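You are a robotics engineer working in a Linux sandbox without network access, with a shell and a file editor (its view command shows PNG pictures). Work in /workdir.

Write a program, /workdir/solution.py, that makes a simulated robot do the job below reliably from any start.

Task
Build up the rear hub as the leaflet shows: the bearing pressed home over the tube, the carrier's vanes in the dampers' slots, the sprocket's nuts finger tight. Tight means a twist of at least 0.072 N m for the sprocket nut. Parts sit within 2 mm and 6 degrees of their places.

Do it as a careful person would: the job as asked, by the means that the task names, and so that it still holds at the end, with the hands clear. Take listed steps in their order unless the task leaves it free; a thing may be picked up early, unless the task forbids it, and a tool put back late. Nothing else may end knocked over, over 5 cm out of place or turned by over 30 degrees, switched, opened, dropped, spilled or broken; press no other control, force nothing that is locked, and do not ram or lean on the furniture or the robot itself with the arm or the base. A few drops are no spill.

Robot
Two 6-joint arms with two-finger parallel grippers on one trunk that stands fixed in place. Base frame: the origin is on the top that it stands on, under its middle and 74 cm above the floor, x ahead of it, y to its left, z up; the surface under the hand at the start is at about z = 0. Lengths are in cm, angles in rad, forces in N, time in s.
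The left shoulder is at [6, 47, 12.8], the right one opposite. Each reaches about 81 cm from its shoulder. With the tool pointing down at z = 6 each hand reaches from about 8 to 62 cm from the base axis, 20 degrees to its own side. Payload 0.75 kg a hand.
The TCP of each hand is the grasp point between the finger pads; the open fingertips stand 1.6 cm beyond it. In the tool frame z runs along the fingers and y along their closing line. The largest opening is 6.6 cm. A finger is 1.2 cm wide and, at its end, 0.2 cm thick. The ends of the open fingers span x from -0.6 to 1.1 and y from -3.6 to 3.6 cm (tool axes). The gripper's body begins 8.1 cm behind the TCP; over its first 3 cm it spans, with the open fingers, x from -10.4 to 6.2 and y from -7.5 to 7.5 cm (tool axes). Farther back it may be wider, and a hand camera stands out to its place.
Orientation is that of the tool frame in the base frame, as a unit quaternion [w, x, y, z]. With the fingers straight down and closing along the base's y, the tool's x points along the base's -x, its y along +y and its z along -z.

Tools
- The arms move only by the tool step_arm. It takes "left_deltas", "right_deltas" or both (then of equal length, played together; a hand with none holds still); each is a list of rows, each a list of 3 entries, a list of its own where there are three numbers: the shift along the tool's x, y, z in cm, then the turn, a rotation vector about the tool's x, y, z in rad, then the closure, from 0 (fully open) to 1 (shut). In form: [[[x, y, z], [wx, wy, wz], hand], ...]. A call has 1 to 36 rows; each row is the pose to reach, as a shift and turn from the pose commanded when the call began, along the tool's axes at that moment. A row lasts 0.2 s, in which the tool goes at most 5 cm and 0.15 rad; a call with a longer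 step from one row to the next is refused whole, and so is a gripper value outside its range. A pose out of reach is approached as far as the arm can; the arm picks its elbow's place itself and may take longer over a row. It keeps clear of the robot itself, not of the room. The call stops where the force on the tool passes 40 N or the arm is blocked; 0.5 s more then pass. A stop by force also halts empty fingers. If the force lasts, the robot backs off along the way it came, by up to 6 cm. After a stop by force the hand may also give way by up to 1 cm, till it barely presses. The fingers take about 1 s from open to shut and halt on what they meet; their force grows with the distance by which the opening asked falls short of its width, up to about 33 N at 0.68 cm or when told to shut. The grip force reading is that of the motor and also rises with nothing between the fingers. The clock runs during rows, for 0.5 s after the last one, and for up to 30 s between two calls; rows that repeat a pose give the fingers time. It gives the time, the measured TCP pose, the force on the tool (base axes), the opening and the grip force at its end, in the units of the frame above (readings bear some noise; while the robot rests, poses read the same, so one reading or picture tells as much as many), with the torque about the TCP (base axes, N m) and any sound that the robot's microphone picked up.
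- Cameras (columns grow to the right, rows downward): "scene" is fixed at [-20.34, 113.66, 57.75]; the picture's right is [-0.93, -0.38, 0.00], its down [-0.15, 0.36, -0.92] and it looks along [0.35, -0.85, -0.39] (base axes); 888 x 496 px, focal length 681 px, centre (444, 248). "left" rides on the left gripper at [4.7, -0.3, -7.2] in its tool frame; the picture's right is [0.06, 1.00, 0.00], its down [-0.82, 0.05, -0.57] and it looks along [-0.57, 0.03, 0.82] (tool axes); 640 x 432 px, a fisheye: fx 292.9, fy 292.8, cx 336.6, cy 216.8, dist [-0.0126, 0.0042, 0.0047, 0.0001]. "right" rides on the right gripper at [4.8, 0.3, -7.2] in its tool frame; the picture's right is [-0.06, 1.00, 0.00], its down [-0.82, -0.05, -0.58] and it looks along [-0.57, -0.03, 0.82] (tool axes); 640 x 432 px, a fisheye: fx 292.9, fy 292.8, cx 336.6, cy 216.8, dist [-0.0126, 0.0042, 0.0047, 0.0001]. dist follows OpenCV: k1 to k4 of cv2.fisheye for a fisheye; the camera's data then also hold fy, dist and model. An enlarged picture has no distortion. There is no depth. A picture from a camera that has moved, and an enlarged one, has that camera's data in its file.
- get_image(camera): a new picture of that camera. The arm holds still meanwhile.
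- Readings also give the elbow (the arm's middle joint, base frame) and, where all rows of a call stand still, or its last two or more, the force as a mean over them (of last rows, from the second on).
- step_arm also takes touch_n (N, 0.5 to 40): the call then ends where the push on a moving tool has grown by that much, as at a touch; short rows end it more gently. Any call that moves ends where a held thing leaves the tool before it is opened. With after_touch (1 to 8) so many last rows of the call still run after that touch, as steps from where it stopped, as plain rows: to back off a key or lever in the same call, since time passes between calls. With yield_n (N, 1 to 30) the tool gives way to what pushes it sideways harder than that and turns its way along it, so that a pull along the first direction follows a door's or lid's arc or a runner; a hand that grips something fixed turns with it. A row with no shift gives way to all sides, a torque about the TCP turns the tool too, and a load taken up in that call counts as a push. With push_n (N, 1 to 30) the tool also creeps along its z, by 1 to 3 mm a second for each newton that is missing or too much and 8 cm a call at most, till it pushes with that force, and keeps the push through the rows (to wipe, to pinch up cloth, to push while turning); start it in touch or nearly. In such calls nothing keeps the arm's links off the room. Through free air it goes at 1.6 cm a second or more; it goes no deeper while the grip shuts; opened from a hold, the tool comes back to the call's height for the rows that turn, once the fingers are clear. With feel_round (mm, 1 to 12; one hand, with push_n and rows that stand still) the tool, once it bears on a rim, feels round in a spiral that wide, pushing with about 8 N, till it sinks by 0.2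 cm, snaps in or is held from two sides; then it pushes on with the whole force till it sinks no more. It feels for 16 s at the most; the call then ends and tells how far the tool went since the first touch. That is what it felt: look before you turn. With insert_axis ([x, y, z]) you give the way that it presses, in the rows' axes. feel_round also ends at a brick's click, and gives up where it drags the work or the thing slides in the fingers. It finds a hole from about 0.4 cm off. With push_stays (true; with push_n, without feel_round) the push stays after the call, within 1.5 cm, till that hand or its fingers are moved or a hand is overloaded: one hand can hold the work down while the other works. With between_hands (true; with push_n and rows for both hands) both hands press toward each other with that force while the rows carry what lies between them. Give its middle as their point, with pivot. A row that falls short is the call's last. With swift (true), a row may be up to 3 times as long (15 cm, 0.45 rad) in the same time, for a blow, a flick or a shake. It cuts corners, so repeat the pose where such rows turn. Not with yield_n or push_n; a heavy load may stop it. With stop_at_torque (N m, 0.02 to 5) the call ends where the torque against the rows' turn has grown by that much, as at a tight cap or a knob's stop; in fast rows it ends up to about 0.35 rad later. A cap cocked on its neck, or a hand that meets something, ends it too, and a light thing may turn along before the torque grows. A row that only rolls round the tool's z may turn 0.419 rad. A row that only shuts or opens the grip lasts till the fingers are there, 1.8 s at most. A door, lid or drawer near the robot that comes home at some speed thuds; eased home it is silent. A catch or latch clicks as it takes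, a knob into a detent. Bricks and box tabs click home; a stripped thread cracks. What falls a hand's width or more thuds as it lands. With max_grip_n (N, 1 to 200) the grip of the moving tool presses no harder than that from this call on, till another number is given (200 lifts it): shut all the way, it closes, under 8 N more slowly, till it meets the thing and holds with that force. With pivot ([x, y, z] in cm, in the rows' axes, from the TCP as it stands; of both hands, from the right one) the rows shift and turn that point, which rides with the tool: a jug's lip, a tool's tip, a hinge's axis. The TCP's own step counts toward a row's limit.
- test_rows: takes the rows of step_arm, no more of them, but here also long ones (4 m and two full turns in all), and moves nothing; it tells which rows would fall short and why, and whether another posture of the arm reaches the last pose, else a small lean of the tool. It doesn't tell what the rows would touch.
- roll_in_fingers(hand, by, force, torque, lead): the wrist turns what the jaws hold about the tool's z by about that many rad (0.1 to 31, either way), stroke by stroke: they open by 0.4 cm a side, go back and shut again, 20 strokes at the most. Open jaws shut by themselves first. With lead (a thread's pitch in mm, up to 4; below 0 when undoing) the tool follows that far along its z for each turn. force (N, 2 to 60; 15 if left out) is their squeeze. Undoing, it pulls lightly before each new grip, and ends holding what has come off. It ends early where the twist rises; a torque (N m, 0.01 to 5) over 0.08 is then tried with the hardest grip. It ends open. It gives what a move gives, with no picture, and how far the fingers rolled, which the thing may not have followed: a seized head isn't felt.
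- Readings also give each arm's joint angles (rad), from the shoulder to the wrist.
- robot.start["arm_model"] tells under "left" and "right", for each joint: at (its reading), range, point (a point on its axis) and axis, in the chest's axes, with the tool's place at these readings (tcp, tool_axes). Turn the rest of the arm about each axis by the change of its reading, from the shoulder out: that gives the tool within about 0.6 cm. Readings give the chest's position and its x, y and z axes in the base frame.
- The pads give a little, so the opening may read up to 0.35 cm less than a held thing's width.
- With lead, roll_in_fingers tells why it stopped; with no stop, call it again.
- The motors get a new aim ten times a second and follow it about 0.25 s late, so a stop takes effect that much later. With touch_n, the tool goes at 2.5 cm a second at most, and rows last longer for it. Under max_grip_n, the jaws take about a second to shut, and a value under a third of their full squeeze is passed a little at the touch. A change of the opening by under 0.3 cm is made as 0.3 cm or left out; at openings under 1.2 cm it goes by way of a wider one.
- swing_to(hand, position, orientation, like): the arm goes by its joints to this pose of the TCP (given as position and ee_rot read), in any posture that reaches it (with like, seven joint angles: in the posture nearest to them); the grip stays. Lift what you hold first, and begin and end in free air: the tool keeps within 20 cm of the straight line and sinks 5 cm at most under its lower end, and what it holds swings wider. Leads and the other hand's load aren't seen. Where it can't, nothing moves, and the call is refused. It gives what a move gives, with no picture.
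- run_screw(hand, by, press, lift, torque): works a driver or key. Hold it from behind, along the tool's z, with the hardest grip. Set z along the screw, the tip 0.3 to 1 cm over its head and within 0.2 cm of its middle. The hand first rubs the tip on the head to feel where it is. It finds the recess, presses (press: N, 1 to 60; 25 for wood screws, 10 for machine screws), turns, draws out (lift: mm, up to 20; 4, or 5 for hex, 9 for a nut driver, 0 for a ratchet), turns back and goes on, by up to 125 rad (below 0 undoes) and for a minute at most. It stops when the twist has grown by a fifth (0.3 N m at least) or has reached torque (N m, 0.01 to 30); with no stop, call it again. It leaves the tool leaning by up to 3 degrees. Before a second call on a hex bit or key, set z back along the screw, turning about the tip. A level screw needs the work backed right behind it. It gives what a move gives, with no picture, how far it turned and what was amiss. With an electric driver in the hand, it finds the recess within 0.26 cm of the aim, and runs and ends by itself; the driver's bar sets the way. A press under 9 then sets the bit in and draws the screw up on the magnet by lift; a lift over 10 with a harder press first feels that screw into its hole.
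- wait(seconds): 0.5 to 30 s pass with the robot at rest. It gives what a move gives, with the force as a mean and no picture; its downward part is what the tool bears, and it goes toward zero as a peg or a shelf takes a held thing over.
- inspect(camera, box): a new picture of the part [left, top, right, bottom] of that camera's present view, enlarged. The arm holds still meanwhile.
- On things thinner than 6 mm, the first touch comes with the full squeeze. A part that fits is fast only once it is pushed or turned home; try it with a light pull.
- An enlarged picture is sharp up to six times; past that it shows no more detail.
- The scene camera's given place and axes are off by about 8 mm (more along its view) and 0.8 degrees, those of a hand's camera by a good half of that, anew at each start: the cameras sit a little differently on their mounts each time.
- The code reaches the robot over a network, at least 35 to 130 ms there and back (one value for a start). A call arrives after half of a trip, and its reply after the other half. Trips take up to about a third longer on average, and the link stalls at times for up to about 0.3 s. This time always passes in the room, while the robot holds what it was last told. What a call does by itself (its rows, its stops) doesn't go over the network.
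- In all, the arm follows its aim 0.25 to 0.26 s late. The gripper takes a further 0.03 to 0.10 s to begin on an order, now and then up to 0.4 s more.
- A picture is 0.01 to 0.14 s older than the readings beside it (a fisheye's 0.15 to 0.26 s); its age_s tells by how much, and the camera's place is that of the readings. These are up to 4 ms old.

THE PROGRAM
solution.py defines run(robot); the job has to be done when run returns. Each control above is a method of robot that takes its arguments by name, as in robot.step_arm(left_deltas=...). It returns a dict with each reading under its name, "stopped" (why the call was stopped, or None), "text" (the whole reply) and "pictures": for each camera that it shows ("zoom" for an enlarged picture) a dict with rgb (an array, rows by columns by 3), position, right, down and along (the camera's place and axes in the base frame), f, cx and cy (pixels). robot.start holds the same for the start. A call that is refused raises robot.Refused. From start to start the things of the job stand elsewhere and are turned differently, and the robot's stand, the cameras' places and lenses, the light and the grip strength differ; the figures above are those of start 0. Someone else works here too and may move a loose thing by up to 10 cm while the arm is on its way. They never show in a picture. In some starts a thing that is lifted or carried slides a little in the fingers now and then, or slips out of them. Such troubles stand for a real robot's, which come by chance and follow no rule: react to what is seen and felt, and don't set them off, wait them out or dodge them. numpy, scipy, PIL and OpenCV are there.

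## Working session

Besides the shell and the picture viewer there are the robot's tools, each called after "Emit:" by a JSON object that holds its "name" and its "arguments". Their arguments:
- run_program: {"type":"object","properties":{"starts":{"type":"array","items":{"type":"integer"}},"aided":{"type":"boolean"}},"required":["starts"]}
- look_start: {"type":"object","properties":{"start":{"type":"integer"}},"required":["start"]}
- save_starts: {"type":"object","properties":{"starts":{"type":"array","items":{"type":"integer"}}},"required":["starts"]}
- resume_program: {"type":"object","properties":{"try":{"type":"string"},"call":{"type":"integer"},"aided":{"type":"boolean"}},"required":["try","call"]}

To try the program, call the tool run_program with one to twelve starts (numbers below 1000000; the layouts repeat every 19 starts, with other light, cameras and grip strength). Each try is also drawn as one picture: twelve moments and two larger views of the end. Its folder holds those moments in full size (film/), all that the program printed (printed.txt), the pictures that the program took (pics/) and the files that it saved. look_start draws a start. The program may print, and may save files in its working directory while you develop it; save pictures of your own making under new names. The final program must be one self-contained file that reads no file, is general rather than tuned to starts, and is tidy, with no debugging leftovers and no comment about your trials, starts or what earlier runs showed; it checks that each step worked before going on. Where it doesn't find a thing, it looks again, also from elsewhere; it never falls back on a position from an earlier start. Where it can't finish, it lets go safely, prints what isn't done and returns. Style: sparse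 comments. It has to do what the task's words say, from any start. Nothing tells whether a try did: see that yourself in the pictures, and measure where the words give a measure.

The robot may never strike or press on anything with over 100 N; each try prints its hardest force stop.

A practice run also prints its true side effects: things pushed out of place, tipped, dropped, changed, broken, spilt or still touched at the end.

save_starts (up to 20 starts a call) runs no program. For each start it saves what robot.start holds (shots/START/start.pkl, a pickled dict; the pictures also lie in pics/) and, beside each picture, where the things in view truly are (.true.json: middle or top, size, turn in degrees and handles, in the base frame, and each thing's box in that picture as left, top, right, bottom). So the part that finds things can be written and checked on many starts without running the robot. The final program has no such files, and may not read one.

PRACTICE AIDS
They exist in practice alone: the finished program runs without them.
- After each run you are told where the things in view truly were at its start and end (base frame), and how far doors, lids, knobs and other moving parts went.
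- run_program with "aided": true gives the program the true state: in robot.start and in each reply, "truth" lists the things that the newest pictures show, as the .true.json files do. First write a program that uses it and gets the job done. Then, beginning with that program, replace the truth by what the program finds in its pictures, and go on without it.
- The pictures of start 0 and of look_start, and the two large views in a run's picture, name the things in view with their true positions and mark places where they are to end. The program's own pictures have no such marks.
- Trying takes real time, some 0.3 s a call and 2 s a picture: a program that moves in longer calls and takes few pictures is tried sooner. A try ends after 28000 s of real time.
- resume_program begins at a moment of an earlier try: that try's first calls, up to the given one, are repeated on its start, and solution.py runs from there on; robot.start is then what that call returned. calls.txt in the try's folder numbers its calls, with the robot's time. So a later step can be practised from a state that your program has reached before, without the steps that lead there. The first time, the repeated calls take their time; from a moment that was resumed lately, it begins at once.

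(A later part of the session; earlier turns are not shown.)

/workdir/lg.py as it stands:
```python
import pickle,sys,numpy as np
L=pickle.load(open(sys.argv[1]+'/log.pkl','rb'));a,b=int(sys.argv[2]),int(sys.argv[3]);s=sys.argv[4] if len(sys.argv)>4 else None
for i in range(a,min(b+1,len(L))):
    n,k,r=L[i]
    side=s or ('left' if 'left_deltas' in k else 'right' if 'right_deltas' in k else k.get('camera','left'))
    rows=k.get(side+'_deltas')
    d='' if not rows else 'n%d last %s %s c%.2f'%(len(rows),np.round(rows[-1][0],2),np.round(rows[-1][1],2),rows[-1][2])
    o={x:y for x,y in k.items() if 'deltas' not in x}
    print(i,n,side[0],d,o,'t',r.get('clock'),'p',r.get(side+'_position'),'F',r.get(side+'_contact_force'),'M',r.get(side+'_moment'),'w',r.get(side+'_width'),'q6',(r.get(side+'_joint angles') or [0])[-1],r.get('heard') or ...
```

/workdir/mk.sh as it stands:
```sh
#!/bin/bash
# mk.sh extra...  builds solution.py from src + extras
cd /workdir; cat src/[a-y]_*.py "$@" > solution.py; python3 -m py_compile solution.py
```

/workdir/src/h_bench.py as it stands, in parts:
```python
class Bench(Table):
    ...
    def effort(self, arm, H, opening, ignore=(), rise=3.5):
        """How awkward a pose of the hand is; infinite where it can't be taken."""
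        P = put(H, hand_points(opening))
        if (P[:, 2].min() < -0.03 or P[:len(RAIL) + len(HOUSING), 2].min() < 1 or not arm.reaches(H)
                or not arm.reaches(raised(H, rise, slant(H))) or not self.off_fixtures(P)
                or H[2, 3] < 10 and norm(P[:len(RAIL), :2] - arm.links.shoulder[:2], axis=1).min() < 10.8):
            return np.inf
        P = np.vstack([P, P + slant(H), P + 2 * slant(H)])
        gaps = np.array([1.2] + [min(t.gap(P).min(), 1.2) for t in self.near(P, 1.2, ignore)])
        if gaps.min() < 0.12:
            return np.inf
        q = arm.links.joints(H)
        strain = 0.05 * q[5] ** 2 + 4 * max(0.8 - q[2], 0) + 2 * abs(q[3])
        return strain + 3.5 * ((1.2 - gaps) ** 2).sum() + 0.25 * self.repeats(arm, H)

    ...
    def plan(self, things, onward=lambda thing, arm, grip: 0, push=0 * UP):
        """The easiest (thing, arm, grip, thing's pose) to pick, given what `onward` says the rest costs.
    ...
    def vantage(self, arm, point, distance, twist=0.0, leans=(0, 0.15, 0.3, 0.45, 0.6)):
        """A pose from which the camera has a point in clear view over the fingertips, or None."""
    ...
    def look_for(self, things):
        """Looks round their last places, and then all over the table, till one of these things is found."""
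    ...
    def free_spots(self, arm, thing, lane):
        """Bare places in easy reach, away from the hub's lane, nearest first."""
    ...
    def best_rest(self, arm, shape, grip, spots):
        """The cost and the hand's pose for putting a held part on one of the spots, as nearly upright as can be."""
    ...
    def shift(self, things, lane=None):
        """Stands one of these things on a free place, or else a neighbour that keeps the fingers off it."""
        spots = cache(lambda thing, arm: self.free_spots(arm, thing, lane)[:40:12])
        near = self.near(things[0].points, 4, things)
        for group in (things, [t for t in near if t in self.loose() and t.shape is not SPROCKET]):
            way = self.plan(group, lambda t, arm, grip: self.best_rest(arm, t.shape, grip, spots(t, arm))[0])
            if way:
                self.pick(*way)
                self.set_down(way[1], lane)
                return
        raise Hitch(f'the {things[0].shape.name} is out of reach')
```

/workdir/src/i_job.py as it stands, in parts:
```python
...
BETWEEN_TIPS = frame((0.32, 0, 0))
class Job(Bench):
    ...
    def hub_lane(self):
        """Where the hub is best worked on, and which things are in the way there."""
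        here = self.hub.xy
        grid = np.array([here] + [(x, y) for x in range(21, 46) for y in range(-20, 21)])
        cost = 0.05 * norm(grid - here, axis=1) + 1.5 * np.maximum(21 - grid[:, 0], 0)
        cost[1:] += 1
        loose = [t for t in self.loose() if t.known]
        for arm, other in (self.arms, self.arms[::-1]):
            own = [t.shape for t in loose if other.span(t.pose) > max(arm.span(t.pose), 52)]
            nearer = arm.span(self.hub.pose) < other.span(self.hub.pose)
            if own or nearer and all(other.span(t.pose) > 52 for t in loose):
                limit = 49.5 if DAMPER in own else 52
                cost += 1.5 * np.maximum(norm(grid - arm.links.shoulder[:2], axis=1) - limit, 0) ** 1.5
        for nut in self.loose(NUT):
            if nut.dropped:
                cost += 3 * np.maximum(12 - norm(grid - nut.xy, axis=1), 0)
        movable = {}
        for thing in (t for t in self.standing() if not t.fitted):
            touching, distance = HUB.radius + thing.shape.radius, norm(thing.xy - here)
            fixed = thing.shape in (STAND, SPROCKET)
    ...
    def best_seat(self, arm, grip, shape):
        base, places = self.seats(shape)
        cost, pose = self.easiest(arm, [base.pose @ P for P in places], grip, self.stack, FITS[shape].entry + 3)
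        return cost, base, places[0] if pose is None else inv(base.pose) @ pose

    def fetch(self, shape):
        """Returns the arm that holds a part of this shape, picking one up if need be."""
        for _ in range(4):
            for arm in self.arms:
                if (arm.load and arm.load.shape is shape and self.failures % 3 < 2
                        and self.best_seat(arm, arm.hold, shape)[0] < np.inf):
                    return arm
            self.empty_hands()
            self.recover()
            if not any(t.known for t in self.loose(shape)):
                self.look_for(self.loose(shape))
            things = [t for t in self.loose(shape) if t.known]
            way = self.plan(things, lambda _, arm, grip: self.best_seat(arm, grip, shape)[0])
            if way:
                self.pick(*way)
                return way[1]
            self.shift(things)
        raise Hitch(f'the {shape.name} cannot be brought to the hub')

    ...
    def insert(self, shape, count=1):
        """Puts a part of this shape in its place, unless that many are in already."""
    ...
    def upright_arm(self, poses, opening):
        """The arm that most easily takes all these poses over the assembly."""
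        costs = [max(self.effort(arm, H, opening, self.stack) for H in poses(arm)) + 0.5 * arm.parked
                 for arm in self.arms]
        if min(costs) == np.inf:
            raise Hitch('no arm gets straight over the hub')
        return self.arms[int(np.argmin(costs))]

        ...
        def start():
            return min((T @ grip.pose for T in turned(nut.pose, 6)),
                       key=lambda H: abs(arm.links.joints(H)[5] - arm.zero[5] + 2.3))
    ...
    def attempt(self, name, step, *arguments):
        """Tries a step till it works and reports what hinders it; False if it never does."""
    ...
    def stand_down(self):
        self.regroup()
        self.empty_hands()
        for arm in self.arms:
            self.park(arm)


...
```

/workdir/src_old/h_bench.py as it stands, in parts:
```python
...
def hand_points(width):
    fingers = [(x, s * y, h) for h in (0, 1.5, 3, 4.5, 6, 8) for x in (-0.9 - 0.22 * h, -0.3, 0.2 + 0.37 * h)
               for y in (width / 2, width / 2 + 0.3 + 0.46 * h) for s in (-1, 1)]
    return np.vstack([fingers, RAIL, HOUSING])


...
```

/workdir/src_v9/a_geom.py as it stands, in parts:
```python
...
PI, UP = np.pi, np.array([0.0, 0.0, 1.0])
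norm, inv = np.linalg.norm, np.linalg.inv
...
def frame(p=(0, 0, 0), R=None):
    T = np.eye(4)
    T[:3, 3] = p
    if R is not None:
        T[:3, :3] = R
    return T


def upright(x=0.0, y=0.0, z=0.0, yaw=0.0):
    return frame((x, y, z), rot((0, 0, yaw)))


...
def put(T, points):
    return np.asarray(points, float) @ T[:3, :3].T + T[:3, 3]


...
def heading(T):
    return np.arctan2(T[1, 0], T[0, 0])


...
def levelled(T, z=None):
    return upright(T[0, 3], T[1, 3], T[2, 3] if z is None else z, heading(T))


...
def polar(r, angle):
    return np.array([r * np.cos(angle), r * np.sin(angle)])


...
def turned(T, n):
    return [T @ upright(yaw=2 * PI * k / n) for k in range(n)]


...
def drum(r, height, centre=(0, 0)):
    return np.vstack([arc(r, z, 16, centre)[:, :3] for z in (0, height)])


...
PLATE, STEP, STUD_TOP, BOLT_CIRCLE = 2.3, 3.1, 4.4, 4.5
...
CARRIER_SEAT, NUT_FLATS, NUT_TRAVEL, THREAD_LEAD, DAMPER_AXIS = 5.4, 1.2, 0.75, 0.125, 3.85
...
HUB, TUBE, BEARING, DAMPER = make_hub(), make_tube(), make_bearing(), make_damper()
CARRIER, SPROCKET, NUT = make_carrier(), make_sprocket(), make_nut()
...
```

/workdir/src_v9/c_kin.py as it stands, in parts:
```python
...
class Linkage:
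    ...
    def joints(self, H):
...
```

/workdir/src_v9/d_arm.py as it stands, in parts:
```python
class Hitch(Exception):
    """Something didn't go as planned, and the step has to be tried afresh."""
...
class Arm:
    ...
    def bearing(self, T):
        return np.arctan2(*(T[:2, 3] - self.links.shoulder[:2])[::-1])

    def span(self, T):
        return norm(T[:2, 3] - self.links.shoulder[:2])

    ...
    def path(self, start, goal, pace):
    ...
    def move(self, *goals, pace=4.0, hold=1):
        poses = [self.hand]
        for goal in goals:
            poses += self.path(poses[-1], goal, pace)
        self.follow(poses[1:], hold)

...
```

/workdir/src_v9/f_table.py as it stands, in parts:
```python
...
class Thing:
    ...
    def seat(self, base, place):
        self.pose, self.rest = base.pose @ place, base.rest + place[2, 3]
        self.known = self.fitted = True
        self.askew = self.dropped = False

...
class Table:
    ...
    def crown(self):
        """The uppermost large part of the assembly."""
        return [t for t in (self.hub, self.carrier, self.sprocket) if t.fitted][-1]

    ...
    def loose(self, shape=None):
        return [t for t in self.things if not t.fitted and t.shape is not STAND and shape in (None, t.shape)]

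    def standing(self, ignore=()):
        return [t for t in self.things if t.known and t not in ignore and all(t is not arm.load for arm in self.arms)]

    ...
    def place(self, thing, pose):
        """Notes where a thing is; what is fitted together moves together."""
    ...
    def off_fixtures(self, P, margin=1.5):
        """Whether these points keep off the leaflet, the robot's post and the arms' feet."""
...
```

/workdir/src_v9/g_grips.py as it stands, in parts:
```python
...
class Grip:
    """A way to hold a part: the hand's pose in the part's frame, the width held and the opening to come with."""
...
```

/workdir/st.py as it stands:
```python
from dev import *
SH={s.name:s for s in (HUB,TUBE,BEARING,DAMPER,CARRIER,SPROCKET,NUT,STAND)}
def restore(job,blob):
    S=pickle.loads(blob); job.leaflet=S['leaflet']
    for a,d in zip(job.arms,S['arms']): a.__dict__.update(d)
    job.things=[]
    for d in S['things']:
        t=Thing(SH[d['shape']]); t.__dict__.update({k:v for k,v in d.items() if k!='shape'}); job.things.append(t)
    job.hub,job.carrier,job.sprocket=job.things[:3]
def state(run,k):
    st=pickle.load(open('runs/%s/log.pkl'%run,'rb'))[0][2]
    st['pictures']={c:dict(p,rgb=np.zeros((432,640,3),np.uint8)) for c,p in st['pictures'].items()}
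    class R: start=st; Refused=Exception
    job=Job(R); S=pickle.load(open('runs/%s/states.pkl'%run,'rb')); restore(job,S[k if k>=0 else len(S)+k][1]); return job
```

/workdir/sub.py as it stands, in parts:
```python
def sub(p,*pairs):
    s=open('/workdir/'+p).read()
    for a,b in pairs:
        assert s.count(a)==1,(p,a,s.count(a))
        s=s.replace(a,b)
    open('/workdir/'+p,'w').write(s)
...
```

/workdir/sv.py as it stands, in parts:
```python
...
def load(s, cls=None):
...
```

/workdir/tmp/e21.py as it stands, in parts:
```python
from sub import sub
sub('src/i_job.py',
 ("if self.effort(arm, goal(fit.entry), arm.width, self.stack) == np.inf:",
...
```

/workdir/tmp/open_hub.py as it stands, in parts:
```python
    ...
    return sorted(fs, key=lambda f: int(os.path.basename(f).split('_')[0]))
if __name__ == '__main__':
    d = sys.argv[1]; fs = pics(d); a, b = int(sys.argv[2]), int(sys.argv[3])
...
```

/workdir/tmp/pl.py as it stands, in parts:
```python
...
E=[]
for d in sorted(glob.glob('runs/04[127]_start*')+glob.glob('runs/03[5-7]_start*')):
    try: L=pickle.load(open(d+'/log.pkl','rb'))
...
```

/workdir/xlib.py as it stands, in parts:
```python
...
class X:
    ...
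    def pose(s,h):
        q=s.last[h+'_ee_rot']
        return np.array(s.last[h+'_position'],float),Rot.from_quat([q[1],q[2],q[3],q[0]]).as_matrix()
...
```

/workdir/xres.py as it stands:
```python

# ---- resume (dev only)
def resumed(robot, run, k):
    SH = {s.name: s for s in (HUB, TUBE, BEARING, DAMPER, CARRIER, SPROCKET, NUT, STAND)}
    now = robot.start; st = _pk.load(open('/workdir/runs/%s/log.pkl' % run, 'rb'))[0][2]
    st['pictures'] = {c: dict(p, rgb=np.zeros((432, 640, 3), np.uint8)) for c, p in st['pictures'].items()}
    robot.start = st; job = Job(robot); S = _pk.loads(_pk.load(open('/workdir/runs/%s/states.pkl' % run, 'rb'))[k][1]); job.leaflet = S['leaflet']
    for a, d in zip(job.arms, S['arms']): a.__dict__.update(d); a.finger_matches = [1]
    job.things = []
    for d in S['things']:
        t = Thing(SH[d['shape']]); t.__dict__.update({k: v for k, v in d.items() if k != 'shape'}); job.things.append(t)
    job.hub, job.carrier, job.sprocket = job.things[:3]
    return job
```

```bash
cd /workdir && nproc && cat > tmp/scan.py <<'E'
from st import *
import glob, sys, collections
from multiprocessing import Pool
STEPS = [None, TUBE, BEARING, 'press', DAMPER, DAMPER, DAMPER, DAMPER, CARRIER, SPROCKET, NUT, NUT, NUT, NUT, 'centre']
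def settle(job):
    thing = job.carrier if job.carrier.fitted else job.hub
    for _ in range(8):
        lane, blockers = job.hub_lane(); move = frame((*lane[1] - lane[0], 0))
        way = norm(move[:3, 3]) > 1.5 and job.plan([thing], lambda _, arm, grip: 0.1 * max(arm.span(move @ thing.pose), arm.span(thing.pose)), move[:3, 3])
        if not (way or blockers): return 'noslide' if norm(move[:3, 3]) > 1.5 else ''
        if blockers:
            if not shift(job, blockers, lane): return 'noshift'
        else: job.place(job.hub, move @ job.hub.pose)
    return 'endless'
def shift(job, things, lane=None):
    spots = cache(lambda thing, arm: job.free_spots(arm, thing, lane)[:40:12])
    near = job.near(things[0].points, 4, things)
    for group in (things, [t for t in near if t in job.loose() and t.shape is not SPROCKET]):
        way = job.plan(group, lambda t, arm, grip: job.best_rest(arm, t.shape, grip, spots(t, arm))[0])
        if way:
            t, arm, grip, _ = way
            H = job.best_rest(arm, t.shape, grip, spots(t, arm))[1]; t.pose = levelled(H @ inv(grip.pose), 0.0); t.rest = 0.0
            return True
    return False
def step(job, s):
    if s == 'press':
        job.upright_arm(lambda arm: [upright(*job.hub.xy, job.hub.top, arm.bearing(job.hub.pose)) @ BETWEEN_TIPS], 3.0); return
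    if s == 'centre':
        if not any(job.vantage(a, np.r_[job.hub.xy, 6], 23, leans=(0.5, 0.65, 0.35)) is not None for a in job.arms): raise Hitch('no vantage')
        if not job.plan([job.carrier]): raise Hitch('no carrier grip')
        return
    for _ in range(4):
        things = job.loose(s); way = job.plan(things, lambda _, arm, grip: job.best_seat(arm, grip, s)[0])
        if way: break
        if not shift(job, things): raise Hitch('out of reach')
    else: raise Hitch('cannot be brought')
    t, arm, grip, _ = way; _, base, place = job.best_seat(arm, grip, s); t.seat(base, place)
    if s is NUT:
        g = Grip(upright(z=0.4, yaw=PI / 2), NUT_FLATS, 2.6)
        job.upright_arm(lambda arm: [H for H in turned(t.pose @ g.pose, 12) if abs(arm.links.joints(H)[5]) < 2.7], g.opening)
def case(a):
    run, k, seed = a; rng = np.random.default_rng(seed); job = state(run, k)
    if any(not t.known for t in job.things): return None
    for _ in range(50):
        xy = job.hub.xy + polar(rng.uniform(4, 10), rng.uniform(0, 2 * PI))
        if norm(xy) > 13 and all(norm(t.xy - xy) > HUB.radius + t.shape.radius + 0.5 for t in job.standing() if not t.fitted): break
    else: return None
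    job.place(job.hub, upright(*xy, 0, heading(job.hub.pose) + rng.uniform(-0.5, 0.5)))
    note = settle(job)
    for j in range(k, len(STEPS)):
        for tries in range(3):
            before = [(t, t.fitted) for t in job.things]
            try: step(job, STEPS[j]); break
            except Hitch as h:
                why = str(h); note = settle(job)
                if STEPS[j] is NUT and 'straight' in why:
                    t = next(t for t, f in before if t.fitted and not f); g = Grip(upright(z=0.4, yaw=PI / 2), NUT_FLATS, 2.6)
                    try: job.upright_arm(lambda arm: [H for H in turned(t.pose @ g.pose, 12) if abs(arm.links.joints(H)[5]) < 2.7], g.opening); break
                    except Hitch: return (run, k, seed, xy.round(1), job.hub.xy.round(1), j, why, note)
        else: return (run, k, seed, xy.round(1), job.hub.xy.round(1), j, why, note)
    return 'ok'
if __name__ == '__main__':
    rng = np.random.default_rng(int(sys.argv[2])); runs = [r[5:] for r in sorted(glob.glob('runs/047_start*'))]
    cases = [(runs[i % len(runs)], int(rng.integers(1, 15)), int(rng.integers(1e6))) for i in range(int(sys.argv[1]))]
    with Pool(4) as p: R = p.map(case, cases, 1)
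    print(collections.Counter(r if r in (None, 'ok') else r[6] for r in R))
    for r in R:
        if r not in (None, 'ok'): print(r)
E
time OMP_NUM_THREADS=1 PYTHONPATH=.:$PYTHONPATH timeout 570 python3 tmp/scan.py 96 0
```

```text
2
Counter({'ok': 81, None: 15})
real	0m25.391s
user	0m49.147s
sys	0m0.643s
```

```bash
cd /workdir && sed -i 's/Pool(4)/Pool(2)/' tmp/scan.py && time OMP_NUM_THREADS=1 PYTHONPATH=.:$PYTHONPATH timeout 570 python3 tmp/scan.py 1500 1 | cut -c1-170 | head -50
```

```text
Counter({'ok': 1226, None: 270, 'no arm gets straight over the hub': 4})
('047_start416', 6, 383735, array([33.4,  2. ]), array([33.4,  2. ]), 13, 'no arm gets straight over the hub', '')
('047_start417', 7, 210705, array([33.8,  0.8]), array([32., -2.]), 12, 'no arm gets straight over the hub', '')
('047_start414', 12, 756207, array([31.3,  1.8]), array([31.3,  1.8]), 13, 'no arm gets straight over the hub', '')
('047_start414', 9, 238305, array([34.5, -0.1]), array([32.,  2.]), 13, 'no arm gets straight over the hub', '')
real	5m54.177s
user	11m40.905s
sys	0m0.878s
```

```bash
cd /workdir && grep -n -A3 "^def polar" src/a_geom.py; grep -n -A3 "^def drum" src/a_geom.py; cat > tmp/e22.py <<'E'
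from sub import sub
sub('src/i_job.py',
 ("""        cost[1:] += 1
""", """        cost[1:] += 1
        bolts = grid[:, None] + polar(BOLT_CIRCLE, np.arange(24) * PI / 12)
        spans = np.min([norm(bolts - arm.links.shoulder[:2], axis=2) for arm in self.arms], 0)
        cost += 3 * np.maximum(spans.max(1) - 52.5, 0)
"""),
 ("""            nearer = arm.span(self.hub.pose) < other.span(self.hub.pose)
            if own or nearer and all(other.span(t.pose) > 52 for t in loose):
""", """            if own:
"""))
E
PYTHONPATH=.:$PYTHONPATH python3 tmp/e22.py
cat > tmp/scan2.py <<'E'
from scan import *
for a in [('047_start416', 6, 383735), ('047_start417', 7, 210705), ('047_start414', 12, 756207), ('047_start414', 9, 238305)]: print(case(a))
for r in sorted(glob.glob('runs/047_start*')):
    job = state(r[5:], 1); x0 = job.hub.xy.round(1); n = settle(job); print(r, x0, job.hub.xy.round(1), n, state(r[5:], 3).hub.xy.round(1), [state(r[5:], k).hub_lane()[0][1].round(1) for k in (10, 14)])
E
OMP_NUM_THREADS=1 PYTHONPATH=.:tmp:$PYTHONPATH python3 tmp/scan2.py
```

```text
82:def polar(r, angle):
83-    return np.array([r * np.cos(angle), r * np.sin(angle)])
84-
85-
118:def drum(r, height, centre=(0, 0)):
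119-    return np.vstack([arc(r, z, 16, centre)[:, :3] for z in (0, height)])
120-
121-Traceback (most recent call last):
  File "/workdir/tmp/scan2.py", line 2, in <module>
    for a in [('047_start416', 6, 383735), ('047_start417', 7, 210705), ('047_start414', 12, 756207), ('047_start414', 9, 238305)]: print(case(a))
                                                                                                                                          ~~~~^^^
  File "/workdir/tmp/scan.py", line 49, in case
    note = settle(job)
  File "/workdir/tmp/scan.py", line 8, in settle
    lane, blockers = job.hub_lane(); move = frame((*lane[1] - lane[0], 0))
                     ~~~~~~~~~~~~^^
  File "/workdir/src/i_job.py", line 59, in hub_lane
    bolts = grid[:, None] + polar(BOLT_CIRCLE, np.arange(24) * PI / 12)
            ~~~~~~~~~~~~~~^~~~~~~~~~~~~~~~~~~~~~~~~~~~~~~~~~~~~~~~~~~~~
ValueError: operands could not be broadcast together with shapes (1026,1,2) (2,24) 
```

```bash
cd /workdir && sed -i 's|np.arange(24) \* PI / 12)$|np.arange(24) * PI / 12).T|' src/i_job.py && diff -r src_v9 src | head -40; OMP_NUM_THREADS=1 PYTHONPATH=.:tmp:$PYTHONPATH python3 tmp/scan2.py
```

```text
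diff -r src_v9/h_bench.py src/h_bench.py
12c12
<         self.failures = 0
---
>         self.failures, self.setbacks = 0, []
26c26,31
<         return 3.5 * ((1.2 - gaps) ** 2).sum() + 0.05 * q[5] ** 2 + 4 * max(0.8 - q[2], 0) + 2 * abs(q[3])
---
>         strain = 0.05 * q[5] ** 2 + 4 * max(0.8 - q[2], 0) + 2 * abs(q[3])
>         return strain + 3.5 * ((1.2 - gaps) ** 2).sum() + 0.25 * self.repeats(arm, H)
> 
>     def repeats(self, arm, H):
>         """How many axes this pose shares with those in which the present step has failed at the same place."""
>         return sum(((H * T).sum(0)[:3] > 0.993).sum() for one, T in self.setbacks if one is arm and apart(H, T) < 4)
diff -r src_v9/i_job.py src/i_job.py
58a59,61
>         bolts = grid[:, None] + polar(BOLT_CIRCLE, np.arange(24) * PI / 12).T
>         spans = np.min([norm(bolts - arm.links.shoulder[:2], axis=2) for arm in self.arms], 0)
>         cost += 3 * np.maximum(spans.max(1) - 52.5, 0)
62,63c65
<             nearer = arm.span(self.hub.pose) < other.span(self.hub.pose)
<             if own or nearer and all(other.span(t.pose) > 52 for t in loose):
---
>             if own:
214c216
<             if self.effort(arm, goal(fit.entry), arm.width, self.stack) == np.inf:
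---
>             if self.effort(arm, goal(0), arm.grip.opening, self.stack, fit.entry + 2) == np.inf:
391c393
<         hitches = []
---
>         hitches, self.setbacks = [], []
401a404
>                 self.setbacks += [(arm, arm.hand) for arm in self.arms if not arm.parked]
ok
ok
ok
ok
runs/047_start400 [29.6  9.1] [21.  1.]  [20.1  0.7] [array([21.,  1.]), array([21.,  1.])]
runs/047_start404 [41.4  7.9] [21.  0.]  [24.2 -0.9] [array([24.1, -1.1]), array([24.1, -1. ])]
runs/047_start405 [27.1  6. ] [24. -1.]  [23.8 -1.1] [array([23.9, -0.8]), array([23.9, -0.8])]
runs/047_start409 [14.2 13.1] [21.  0.]  [20.8  0. ] [array([20.9, -0.1]), array([20.9, -0.1])]
runs/047_start412 [20.1  0. ] [20.1  0. ]  [20.1 -0. ] [array([21.,  0.]), array([21.,  0.])]
runs/047_start413 [25.7 -8.1] [23. -2.]  [23.3 -2.1] [array([23.3, -2.2]), array([23.4, -2. ])]
runs/047_start414 [33.9  0.2] [26. -2.]  [25.3 -2.4] [array([25.2, -2.4]), array([25.,  1.])]
runs/047_start415 [32.  10.2] [24. -1.]  [22.8 -0.3] [array([23., -1.]), array([22.9, -0.3])]
runs/047_start416 [27.5  7.5] [25. -2.]  [24.2 -1.6] [array([29.,  5.]), array([24.1, -2. ])]
runs/047_start417 [40.3 -2.8] [24. -1.]  [24.1 -1. ] [array([24. , -1.2]), array([24.1, -0.9])]
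runs/047_start418 [18.6 12.7] [21.  0.]  [20.4  0.2] [array([20.5,  0.4]), array([20.6,  0.1])]
runs/047_start419 [29.5  9.1] [21.  1.]  [20.3  1. ] [array([21.,  1.]), array([20.3,  0.6])]
```

```bash
cd /workdir; cat > tmp/scan3.py <<'E'
from scan import *
def case3(a):
    run, k, seed = a; rng = np.random.default_rng(seed); job = state(run, k)
    if any(not t.known for t in job.things): return None
    shape = STEPS[k]
    if isinstance(shape, str): return None
    if k == 1: settle(job)
    t = job.loose(shape)[rng.integers(len(job.loose(shape)))]; was = t.xy.round(1)
    for _ in range(50):
        xy = t.xy + polar(rng.uniform(4, 10), rng.uniform(0, 2 * PI)); r = t.shape.radius
        if (xy[0] > -6 + r and abs(xy[1]) < 62 - r and job.off_fixtures(drum(r + 0.5, 1, xy), 0)
                and all(norm(o.xy - xy) > r + o.shape.radius + 0.3 for o in job.standing([t]))): break
    else: return None
    t.pose, t.rest = upright(*xy, 0, heading(t.pose) + rng.uniform(-0.5, 0.5)), 0.0
    j = k
    while j < len(STEPS) and STEPS[j] is shape:
        for tries in range(4):
            try: step(job, shape); break
            except Hitch as h: why = str(h); job.failures = tries + 1; note = settle(job)
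        else: return (run, k, seed, shape.name, was, xy.round(1), why, note, min(a.span(upright(*xy)) for a in job.arms).round(1), [(o.shape.name[:3], (norm(o.xy - xy) - r - o.shape.radius).round(1).item()) for o in job.standing([t]) if norm(o.xy - xy) - r - o.shape.radius < 3])
        j += 1; job.failures = 0
    return 'ok'
if __name__ == '__main__':
    rng = np.random.default_rng(int(sys.argv[2])); runs = [r[5:] for r in sorted(glob.glob('runs/04[127]_start*') + glob.glob('runs/037_start*')) if len(pickle.load(open(r + '/states.pkl', 'rb'))) > 14]
    cases = [(runs[i % len(runs)], int(rng.integers(1, 14)), int(rng.integers(1e6))) for i in range(int(sys.argv[1]))]
    with Pool(2) as p: R = p.map(case3, cases, 1)
    print(collections.Counter(r if r in (None, 'ok') else r[6] for r in R))
    for r in R:
        if r not in (None, 'ok'): print(*r)
E
time OMP_NUM_THREADS=1 PYTHONPATH=.:tmp:$PYTHONPATH timeout 570 python3 tmp/scan3.py 2000 1 2>&1 | cut -c1-170 | tail -50
```

```text
Counter({'ok': 1482, None: 503, 'out of reach': 15})
042_start306 12 768771 nut [47.8  1.5] [50.   5.4] out of reach  60.5 []
037_start264 13 974692 nut [52.7 24.2] [59.6 22.9] out of reach  58.7 []
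042_start302 12 914817 nut [52.8 24.2] [58.4 23.2] out of reach  57.5 []
041_start275 12 861679 nut [49.5  6.4] [52.   9.8] out of reach  59.2 []
047_start414 13 945930 nut [47.   1.9] [55.6  4. ] out of reach  65.7 []
037_start264 10 473088 nut [52.7 24.2] [60.  25.2] out of reach  58.2 []
041_start264 13 885403 nut [52.7 24.3] [49.  15.9] out of reach  53.1 []
041_start277 13 348209 nut [53.4  5.2] [55.4 -3.5] out of reach  65.8 []
047_start416 12 527200 nut [52.7 24.2] [58.1 22.4] out of reach  57.6 []
041_start276 13 519133 nut [45.6  0.3] [53.7  0.7] out of reach  66.5 []
037_start266 11 475682 nut [40.9 12.9] [46.   9.7] out of reach  54.8 []
047_start416 13 682736 nut [52.7 24.2] [56.8 23.3] out of reach  56.1 []
041_start264 13 14343 nut [52.7 24.3] [58.8 22.4] out of reach  58.3 []
041_start286 11 331219 nut [ 8.9 32.4] [12.  39.3] out of reach  9.7 []
047_start409 10 641056 nut [45.7  0.3] [53.8 -4.7] out of reach  63.8 []
real	1m56.226s
user	3m48.741s
sys	0m1.058s
```

```bash
cd /workdir && cat > tmp/e23.py <<'E'
from sub import sub
sub('src/h_bench.py',
 ("""        P = put(H, hand_points(opening))
        if (P[:, 2].min()""", """        P, margin = put(H, hand_points(opening)), np.clip(2.1 - 0.3 * self.failures, 0.3, 1.5)
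        if (P[:, 2].min()"""),
 ("or not self.off_fixtures(P)\n", "or not self.off_fixtures(P, margin)\n"))
E
PYTHONPATH=.:$PYTHONPATH python3 tmp/e23.py; sed -i 's/for tries in range(4):/for tries in range(8):/' tmp/scan3.py; time OMP_NUM_THREADS=1 PYTHONPATH=.:tmp:$PYTHONPATH timeout 570 python3 tmp/scan3.py 2000 1 2>&1 | cut -c1-170 | tail -50; grep -n -A28 "def find_leaflet" src/f_table.py; python3 - <<'E'
import sys; sys.path.insert(0,'.')
from st import *
import glob
for r in sorted(glob.glob('runs/04[17]_start*')):
    job = state(r[5:], 1); L = pickle.load(open(r + '/log.pkl', 'rb')); T = None
    for l in L:
        t = l[2].get('truth'); t = t and (t['things'] if isinstance(t, dict) else t)
        for x in t or ():
            if 'leaflet' in x['name']: T = x
    if job.leaflet is None or T is None: print(r, 'none'); continue
    print(r[-3:], put(inv(job.leaflet), np.array(T['centre'])).round(1), round(np.degrees(heading(job.leaflet)) - T['yaw'] - 90, 1), end=' | ')
E
```

```text
Counter({'ok': 1494, None: 503, 'out of reach': 3})
037_start264 13 974692 nut [52.7 24.2] [59.6 22.9] out of reach  58.7 []
041_start264 13 14343 nut [52.7 24.3] [58.8 22.4] out of reach  58.3 []
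041_start286 11 331219 nut [ 8.9 32.4] [12.  39.3] out of reach  9.7 []
182:    def find_leaflet(self, views):
183-        finds = []
184-        for view in views:
185-            view.pose = view.arm.camera(view.q)
186-            for x in range(44, 81, 6):
187-                for y in range(-30, 31, 6):
188-                    C = inv(view.pose) @ upright(x, y)
189-                    match = view.fit(LEAFLET, C, (0.006, 0.006, 0.1, 5, 5, 0.3), reaches=(30, 20, 14, 9, 6, 4, 2, 1.5))
190-                    finds.append((match.score * min(1, match.samples / 120), levelled(view.pose @ match.pose, 0)))
191-        score, pose = max(finds, key=lambda find: find[0])
192-        if score > 0.45:
193-            self.leaflet = pose
194-
195-    def mask_fixtures(self, view):
196-        solids = [drum(5.5, 7), drum(3, 20)] + [drum(7.5, 3, arm.links.shoulder[:2]) for arm in self.arms]
197-        if self.leaflet is not None:
198-            corners = ((-10.3, 0), (10.3, 0), (-3, 13), (5.2, 26.8))
199-            solids.append(put(self.leaflet, [(x, y, z) for y in np.linspace(-21.7, 21.7, 9) for x, z in corners]))
200-        for solid in solids:
201-            view.block(put(inv(view.pose), solid))
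202-
203-    def mask_known(self, view):
204-        """Masks all that is accounted for; a thing whose place shows bare table counts as missing."""
205-        C = inv(view.pose)
206-        self.mask_fixtures(view)
207-        if view.load:
208-            shape, D = view.load
209-            view.block(put(D, drum(shape.radius + 0.3, shape.height)))
210-        for thing in self.standing():
263 [-0.1  2.  13.3] -2.3 | 264 [-0.4 -1.7 13.3] 2.3 | 267 [-0.   0.8 13.3] -1.2 | 268 [ 0.2 -0.9 13.3] 0.9 | 274 [ 1.1 -0.2 13.3] 0.8 | 275 [ 0.4 -0.5 13.3] 0.8 | 276 [ 0.4 -0.8 13.3] 0.2 | 277 [-0.3 -0.6 13.3] 1.3 | 278 [ 0.1 -0.5 13.3] 0.0 | 279 [-0.2 -0.7 13.3] 0.8 | 280 [ 0.4 -0.1 13.3] 0.1 | 286 [ 0.2  0.7 13.3] -0.8 | 400 [-0.1  0.7 13.3] -1.2 | 404 [ 1.1  1.  13.3] -1.1 | 405 [ 0.9  0.8 13.3] 0.0 | 409 [ 0.2 -1.  13.3] 0.4 | 412 [-0.4 -0.9 13.3] 0.9 | 413 [ 0.3 -0.1 13.3] 0.1 | 414 [ 0.5 -0.5 13.3] 1.0 | 415 [-0.1  2.  13.3] -2.2 | 416 [-0.2 -1.5 13.3] 2.0 | 417 [ 0.4 -0.3 13.3] -0.3 | 418 [ 0.4 -0.2 13.3] 0.2 | 419 [-0.  -0.3 13.3] -0.2 | 
real	2m7.846s
user	4m11.654s
sys	0m0.958s
```

```bash
cd /workdir && cat x14.py; grep STEP runs/047_start413/trace.txt | tail -5
```

```text
import numpy as np
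ROWS=[[[-0.19677132710909007, 0.6425641612907182, -0.005663593208514506], [0.00013166928149635292, -4.008574146928721e-05, -0.00012112353456974817], 1.0], [[-0.393477103353284, 1.285359381232721, -0.01127835068098193], [0.00025589306406204905, -7.442807961275234e-05, -0.00024999923147611566], 1.0], [[-0.5901214809322219, 1.9283778653769674, -0.016846882063863866], [0.0003731210316265521, -0.00010327080133539255, -0.00038666976300560994], 1.0], [[-0.7867087299973363, 2.5716125733476107, -0.022371748332284724], [0.0004837742213798193, -0.000126854108983135, -0.0005311994405062501], 1.0], [[-0.9832432389816539, 3.215057186034123, -0.027855468503119596], [0.0005882475662309046, -0.0001454147632555732, -0.0006836751342059254], 1.0], [[-1.179729519155881, 3.8587060785613048, -0.03330052706081066], [0.0006869122422689548, -0.0001591863383176653, -0.0008442074316449791], 1.0], [[-1.3761722134354386, 4.502554299075715, -0.03870938217356201], [0.0007801178465078183, -0.00016839958414989166, -0.0010129320723419458], 1.0], [[-1.5725761095919033, 5.146597553494022, -0.04408447481053823], [0.0008681944288934788, -0.00017328289504590095, -0.0011900117046296458], 1.0], [[-1.7689461581671893, 5.79083219648622, -0.04942823890852921], [0.0009514544016949081, -0.0001740628872179826, -0.0013756380212772757], 1.0], [[-1.9652874955555433, 6.435255229119547, -0.0547431127843474], [0.0010301943491369244, -0.0001709650928597721, -0.0015700343443209603], 1.0], [[-2.161605472920499, 7.079864303779457, -0.06003155204787625], [0.001104696760438363, -0.0001642147830583705, -0.00177345874736633], 1.0], [[-2.3579056918619266, 7.724657737221446, -0.06529604434607439], [0.0011752317105353386, -0.00015403793791557625, -0.0019862078269475584], 1.0], [[-2.5541940480636853, 8.369634532913068, -0.07053912636535564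], [0.0012420585147957415, -0.00014066238962309917, -0.0022086212651731964], 1.0], [[-2.7504767845615987, 9.01479441422276, -0.07576340364843048], [0.0013054273872992268, -0.00012431917362180358, -0.0024410873666201945], 1.0], [[-2.94676055681148, 9.660137870538415, -0.08097157395286203], [0.0013655811371644548, -0.00010524413523139733, -0.0026840498071310707], 1.0], [[-3.1430525124642266, 10.305666219106056, -0.08616645511097687], [0.0014227569445694397, -8.36798555058564e-05, -0.002938015906520067], 1.0], [[-3.3393603897511106, 10.95138168634735, -0.09135101867100648], [0.0014771882684307886, -5.9877982386577213e-05, -0.0032035668395841484], 1.0], [[-3.5356926397692856, 11.597287513759918, -0.09652843104652664], [0.0015291069525856097, -3.410208423164644e-05, -0.0034813703429271915], 1.0], [[-3.7320585799246455, 12.243388095407774, -0.10170210453795292], [0.001578745618880411, -6.631186708698295e-06, -0.003772196678258901], 1.0], [[-3.9284685886293005, 12.889689156751817, -0.10687576151027667], [0.0016263404671713936, 2.2235782560588487e-05, -0.004076938906422107], 1.0], [[-4.124934355538137, 13.536197988602249, -0.11205351637111427], [0.001672134649258614, 5.217432376242349e-05, -0.004396638958900846], 1.0], [[-4.321469207915747, 14.182923756035231, -0.11723998204465236], [0.0017163824550825288, 8.282701035964896e-05, -0.004732521644652279], 1.0], [[-4.321469207915747, 14.182923756035231, -0.11723998204465236], [0.0017163824550825288, 8.282701035964896e-05, -0.004732521644652279], 1.0]]
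def run(robot):
    rows=[[[r[0][0],r[0][1],r[0][2]-LIFT],r[1],r[2]] for r in ROWS]
    r = robot.step_arm(left_deltas=rows[:N])
    print(r['left_position'], r['left_contact_force'], r['left_moment'], r['left_width'], (r['stopped'] or '')[:80])
 415 STEP 11 fit_nut [2] t 648
 489 STEP 12 fit_nut [3] t 787
 558 STEP 13 fit_nut [4] t 927
 626 STEP 14 centre_carrier [] t 1066
 648 STEP 15 stand_down [] t 0
```

```bash
cd /workdir && grep STEP runs/047_start409/trace.txt | tail -4; grep -h "STEP 13" runs/047_start415/trace.txt; cat > x15.py <<'E'

# ---- displaced assembly (dev only)
_CASES = {787: ('047_start413', 12, (32.5, 1.5)), None: ('047_start415', 13, (30.5, -6))}
def _run(robot):
    name, k, target = _CASES[787 if abs(robot.start['clock'] - 787) < 2 else None]
    job = resumed(robot, name, k); old = job.hub.pose.copy(); job.failures = 0
    for _ in range(3):
        move = frame((*np.array(target) - job.hub.xy, 0))
        if norm(move[:3, 3]) < 1: break
        way = job.plan([job.carrier], lambda _, arm, grip: 0.1 * max(arm.span(move @ job.hub.pose), arm.span(job.hub.pose)), move[:3, 3])
        job.attempt('displace', job.slide, move, *way)
        if not job.crown.known: job.look_for([job.crown])
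    job.stand_down(); print('displaced to', job.hub.xy)
    change = old @ inv(job.hub.pose)
    for t in job.stack: t.pose = change @ t.pose
    steps = [*((f'nut {n}', job.fit_nut, n) for n in range(k - 9, 5)), ('centring the carrier', job.centre_carrier)]
    for step in steps:
        if not job.attempt(*step): print('Not done', step[0]); break
    job.attempt('clearing the hands', job.stand_down)
E
./mk.sh devrobot.py xdev.py xres.py x15.py
```

```text
 516 STEP 12 fit_nut [3] t 830
 581 STEP 13 fit_nut [4] t 960
 648 STEP 14 centre_carrier [] t 1094
 670 STEP 15 stand_down [] t 0
 554 STEP 13 fit_nut [4] t 926
```

Emit:
{"name": "resume_program", "arguments": {"try": "047_start413", "call": 489, "aided": true}}

```text
start 413: the program ran to its end; ended at 1522 s after 494 calls; force stops 0; side effects: none; picture: runs/053_start413/film.png
truly, at the start (base frame, cm): rear wheel hub middle [25.8, -7.9, 3.5], turned 112.0 degrees; distance tube middle [16.9, -21.1, 2.4], turned 180.0 degrees; rubber damper middle [24.0, -38.6, 1.2], turned -100.0 degrees; rubber damper middle [36.2, -39.9, 1.2], turned -42.0 degrees; rubber damper middle [20.6, -47.1, 1.2], turned 106.0 degrees; rubber damper middle [37.6, -59.9, 1.2], turned -14.0 degrees; sprocket carrier middle [34.2, -25.8, 2.3], turned 178.0 degrees; rear sprocket middle [34.5, 11.0, 2.5], turned -90.0 degrees; wheel bearing middle [5.5, -26.6, 0.6], turned -72.0 degrees; sprocket nut middle [22.8, 16.6, 0.5], turned 21.0 degrees; sprocket nut middle [18.8, 25.5, 0.5], turned -95.0 degrees; sprocket nut middle [39.4, -13.5, 0.5], turned 166.0 degrees; sprocket nut middle [40.2, -3.0, 0.5], turned -93.0 degrees; leaflet middle [54.4, -6.5, 13.3], turned -90.0 degrees
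truly, at the end (base frame, cm): rear wheel hub middle [25.4, -3.2, 3.5], turned 154.0 degrees; distance tube middle [25.4, -3.3, 3.4], turned -145.0 degrees; rubber damper middle [28.9, -4.9, 5.8], turned -26.0 degrees; rubber damper middle [27.1, 0.3, 5.8], turned 64.0 degrees; rubber damper middle [23.7, -6.6, 5.8], turned -115.0 degrees; rubber damper middle [21.9, -1.6, 5.8], turned 154.0 degrees; sprocket carrier middle [25.4, -3.3, 7.7], turned -116.0 degrees; rear sprocket middle [25.4, -3.2, 8.0], turned -26.0 degrees; sprocket nut middle [21.1, -4.7, 8.8], turned 57.0 degrees; sprocket nut middle [23.9, 1.0, 8.8], turned -63.0 degrees; sprocket nut middle [29.6, -1.8, 8.8], turned 146.0 degrees; sprocket nut middle [26.9, -7.5, 8.8], turned -93.0 degrees
displace: stopped in row 4 (left hand): the arm was blocked; the commanded pose is now the measured one
displace: the fingers have not got the carrier
displace: the fingers have not got the carrier
displace: the fingers have not got the carrier
displace: the fingers have not got the carrier
displace: the fingers have not got the carrier
displace: the fingers have not got the carrier
displace: the fingers have not got the carrier
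displace: the fingers have not got the carrier
displace: the fingers have not got the carrier
displace: the fingers have not got the carrier
displace: the fingers have not got the carrier
displace: the fingers have not got the carrier
displace: the fingers have not got the carrier
displace: the sprocket is not where it was
displace: the sprocket is not where it was
displace: the sprocket is not where it was
displace: the sprocket is not where it was
displace: the sprocket is not where it was
displace: the sprocket is not where it was
displace: the sprocket is not where it was
displace: the sprocket is not where it was
displace: the sprocket is not where it was
displace: the sprocket is not where it was
displace: the sprocket is not where it was
displace: the sprocket is not where it was
displace: the sprocket is not where it was
displace: the sprocket is not where it was
displaced to [34.135 -0.532]
nut 3: the sprocket is not where it was
nut 4: the nut is not where it was
nut 4: the nut is out of reach
nut 4: the nut is out of reach
nut 4: the nut is out of reach
calls 494 hitches 33
```

```bash
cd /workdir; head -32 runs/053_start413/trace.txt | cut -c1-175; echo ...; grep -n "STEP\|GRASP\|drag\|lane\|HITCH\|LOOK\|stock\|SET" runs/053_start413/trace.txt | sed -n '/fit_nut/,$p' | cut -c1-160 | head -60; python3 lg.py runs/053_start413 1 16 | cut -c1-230
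```

```text
   0 STEP 0 slide [array([[1.   , 0.   , 0.   , 9.187],
       [0.   , 1.   , 0.   , 3.609],
       [0.   , 0.   , 1.   , 0.   ],
       [0.   , 0.   , 0.   , 1.   ]]), <<run_path>.Thing object at 0x7f8190e3fba0>, <<run_path>.Arm object at 0x7f81a39b5e80>, <<run_path>.Grip object at 0x7f8190db1010>, arra
       [-0.939,  0.345,  0.   , -2.109],
       [ 0.   ,  0.   ,  1.   ,  5.414],
       [ 0.   ,  0.   ,  0.   ,  1.   ]])] t 787
   0  GRASP carrier left (23.31 -2.11 5.41 | 20.2 tilt 0.0) span 52 cost 0.0 q5 -0.0 w 3.50/5.0 tilt 0
   2    match l sprocket 0.80 n331 [-0.01 -0.05 -0.43 deg | -0.03 0.14 -0.02] true d(0.0 0.1) z[7.7, 8.3] yaw 0 tilt 0
  11    lower left 0.08 push 0.0
  12    grasped w 3.57 push 0.8 [0.00 0.00 0.00 deg | -0.07 0.00 -0.04]
  12    drag [0.00 0.00 -0.00 deg | -0.34 9.86 -0.02]
  13    bear 0 z 8.80 [-0.4, 0.9, -0.1]  
  16 !! HITCH stopped in row 4 (left hand): the arm was blocked; the commanded pose is now the measured one
  18  GRASP carrier left (30.53 -0.36 5.40 | 14.5 tilt 0.0) span 53 cost 0.0 q5 -0.0 w 3.50/5.0 tilt 0
  20    match l sprocket 0.56 n267 [-0.01 -0.09 2.72 deg | -0.16 0.19 0.01] true d(-0.0 0.2) z[7.7, 8.3] yaw 21 tilt 0
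  26    lower left 0.01 push 2.1
  27 !! HITCH the fingers have not got the carrier
  29  GRASP carrier left (30.73 -0.51 5.41 | 17.3 tilt 0.0) span 54 cost 0.7 q5 -0.0 w 3.50/5.0 tilt 0
  31    match l sprocket 0.57 n268 [0.06 -0.06 0.04 deg | 0.03 0.00 -0.01] true d(-0.0 0.2) z[7.7, 8.3] yaw 21 tilt 0
  43    lower left 0.05 push 0.3
  44 !! HITCH the fingers have not got the carrier
  46  GRASP carrier left (30.71 -0.52 5.39 | 17.3 tilt 0.0) span 54 cost 1.4 q5 -0.0 w 3.50/5.0 tilt 0
  48    match l sprocket 0.55 n275 [-0.02 -0.11 -0.11 deg | 0.01 0.01 -0.01] true d(-0.0 0.2) z[7.7, 8.3] yaw 21 tilt 0
  59    lower left 0.08 push 1.1
  60 !! HITCH the fingers have not got the carrier
  62  GRASP carrier left (30.70 -0.54 5.38 | 17.2 tilt 0.0) span 54 cost 2.1 q5 -0.0 w 3.50/5.0 tilt 0
  64    match l sprocket 0.56 n278 [-0.01 -0.03 0.11 deg | -0.01 -0.00 0.02] true d(-0.0 0.2) z[7.7, 8.3] yaw 21 tilt 0
  70    lower left -0.10 push 1.3
  71 !! HITCH the fingers have not got the carrier
  73  GRASP carrier left (30.71 -0.53 5.40 | 17.3 tilt 0.0) span 54 cost 2.8 q5 -0.0 w 3.50/5.0 tilt 0
  75    match l sprocket 0.56 n271 [-0.04 -0.12 0.00 deg | 0.01 -0.01 -0.02] true d(0.0 0.2) z[7.7, 8.3] yaw 21 tilt 0
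...
141: 255 STEP 3 fit_nut [3] t 1090
142: 255  GRASP nut right (39.23 -13.84 0.00 | 40.7 tilt 0.0) span 47 cost 0.0 q5 -0.4 w 1.20/2.8 tilt 0
148: 268 !! HITCH the sprocket is not where it was
149: 268  LOOK FOR sprocket
150: 271    stock 1 missing []
151: 271    lane (array([34.16 , -0.506]), array([26., -3.])) []
152: 271  SET DOWN nut
156: 281  GRASP carrier left (34.16 -0.51 5.40 | 62.7 tilt 0.0) span 55 cost 0.6 q5 0.8 w 3.50/5.0 tilt 9
160: 291    drag [0.00 -0.00 -0.00 deg | 4.14 -7.43 -0.61]
163: 297    dragged [-2.50 -0.88 -3.46 deg | -0.08 -0.03 -0.07]
165: 299    lane (array([26.675, -2.792]), array([26.675, -2.792])) []
166: 299  GRASP nut right (29.73 -42.19 0.00 | -67.7 tilt 0.0) span 24 cost 0.0 q5 -0.2 w 1.20/2.8 tilt 0
175: 327    lane (array([26.655, -2.774]), array([26.655, -2.774])) []
195: 379 STEP 4 fit_nut [4] t 1317
196: 379  GRASP nut right (40.02 -3.37 0.00 | 19.6 tilt 0.0) span 55 cost 0.0 q5 -2.0 w 1.20/2.8 tilt 0
198: 381 !! HITCH the nut is not where it was
199: 382    lane (array([26.651, -2.75 ]), array([26.651, -2.75 ])) []
200: 382  LOOK FOR nut
201: 384    stock 1 missing []
202: 384 !! HITCH the nut is out of reach
203: 384    lane (array([26.651, -2.75 ]), array([24., -3.])) []
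204: 384  GRASP carrier right (26.65 -2.75 5.43 | 66.4 tilt 0.0) span 49 cost 0.6 q5 -0.0 w 3.50/5.0 tilt 9
208: 393    drag [0.00 -0.00 0.00 deg | -1.32 2.31 -0.20]
211: 399    dragged [0.99 0.32 3.03 deg | 0.15 0.44 -0.05]
213: 401    lane (array([25.204, -3.453]), array([24., -3.])) []
214: 401 !! HITCH the nut is out of reach
215: 401    lane (array([25.204, -3.453]), array([24., -3.])) []
216: 401 !! HITCH the nut is out of reach
217: 401    lane (array([25.204, -3.453]), array([24., -3.])) []
218: 401  GRASP nut right (41.89 -2.84 0.00 | 42.4 tilt 0.0) span 57 cost 1.2 q5 0.9 w 1.20/2.8 tilt 17
228: 427    lane (array([25.231, -3.392]), array([25.231, -3.392])) []
246: 470 STEP 5 centre_carrier [] t 1491
251: 472  GRASP carrier right (25.41 -3.20 5.45 | 63.2 tilt 0.0) span 48 cost 0.6 q5 0.0 w 3.50/5.0 tilt 9
261: 493 STEP 6 stand_down [] t 0
1 step_arm l n10 last [-4.93 -0.1  -2.5 ] [-0.01  0.02  0.81] c0.24 {} t 790.6 p [23.72, -1.85, 18.07] F [-1.6, 5.6, -2.6] M [-0.08, 0.04, 0.02] w 5.01 q6 -0.003  
2 inspect l  {'camera': 'left', 'box': [181, 0, 486, 305]} t None p None F None M None w None q6 0  
3 step_arm l n2 last [0.11 0.7  3.87] [ 0.   -0.01  0.01] c0.24 {} t 791.8 p [24.42, -1.54, 13.17] F [2.3, -5.6, 1.0] M [0.08, 0.01, 0.02] w 5.01 q6 -0.017  
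4 step_arm l n5 last [-0.17 -0.95  1.66] [-0.   -0.01  0.01] c0.24 {} t 793.5 p [23.63, -1.97, 11.77] F [2.0, -4.2, 0.0] M [0.06, 0.02, -0.01] w 5.01 q6 -0.01  
5 step_arm l n2 last [0.03 0.46 0.39] [ 0.  0. -0.] c0.24 {} t 794.5 p [23.89, -1.85, 11.35] F [1.5, -4.7, 0.2] M [0.04, 0.03, 0.0] w 5.01 q6 -0.014  
6 step_arm l n2 last [-0.01 -0.34  0.22] [-0. -0.  0.] c0.24 {} t 795.5 p [23.9, -1.88, 11.24] F [1.9, -4.8, 1.0] M [0.06, 0.02, 0.01] w 5.01 q6 -0.014  
7 step_arm l n2 last [ 0.03 -0.08  0.18] [0. 0. 0.] c0.24 {} t 796.5 p [23.86, -1.86, 11.04] F [2.0, -5.1, 0.2] M [0.07, 0.04, 0.0] w 5.01 q6 -0.014  
8 step_arm l n3 last [-0.   -0.    0.54] [ 0. -0.  0.] c0.24 {} t 797.7 p [23.77, -1.84, 10.56] F [1.3, -3.5, 0.9] M [0.05, 0.08, 0.02] w 5.01 q6 -0.012  
9 step_arm l n2 last [-0.   -0.    0.16] [ 0. -0.  0.] c0.24 {} t 798.7 p [23.77, -1.89, 10.49] F [1.4, -3.7, 0.3] M [0.05, 0.03, 0.02] w 5.01 q6 -0.012  
10 step_arm l n2 last [-0.   -0.    0.09] [ 0. -0.  0.] c0.24 {} t 799.8 p [23.76, -1.89, 10.48] F [2.0, -3.5, 0.1] M [0.06, 0.04, 0.02] w 5.01 q6 -0.012  
11 step_arm l n2 last [-0.   -0.    0.09] [ 0. -0.  0.] c0.24 {} t 800.8 p [23.77, -1.93, 10.47] F [2.0, -2.6, 0.0] M [0.06, 0.1, 0.05] w 5.01 q6 -0.012  
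12 step_arm l n1 last [0. 0. 0.] [0. 0. 0.] c1.00 {} t 802.3 p [23.76, -1.9, 10.44] F [1.6, -4.4, 0.8] M [0.08, 0.11, -0.04] w 3.57 q6 -0.012  
13 step_arm l n3 last [-0.13  0.01 -0.07] [ 0. -0. -0.] c1.00 {} t 803.5 p [23.8, -1.91, 10.45] F [-0.4, 0.9, -0.1] M [-0.11, 0.0, -0.04] w 3.55 q6 -0.014  
14 step_arm l n16 last [0.5  9.74 0.07] [ 0.  0. -0.] c1.00 {} t 807.4 p [28.7, -0.23, 10.44] F [-11.9, 0.6, 0.1] M [-0.02, -0.11, 0.22] w 3.55 q6 -0.171  
15 step_arm l n8 last [0.93 4.55 0.02] [ 0.  0. -0.] c1.00 {} t 809.6 p [31.03, 0.21, 10.64] F [-12.0, -11.2, -6.0] M [-0.17, -0.1, 0.38] w 3.52 q6 -0.237  
16 step_arm l n5 last [1.21 2.13 0.01] [0. 0. 0.] c1.00 {} t 811.0 p [30.97, 0.22, 10.57] F [-0.2, -0.5, -5.9] M [0.14, -0.05, 0.01] w 3.54 q6 -0.269  stopped in row 4 (left hand): the arm was blocked; the comma
```

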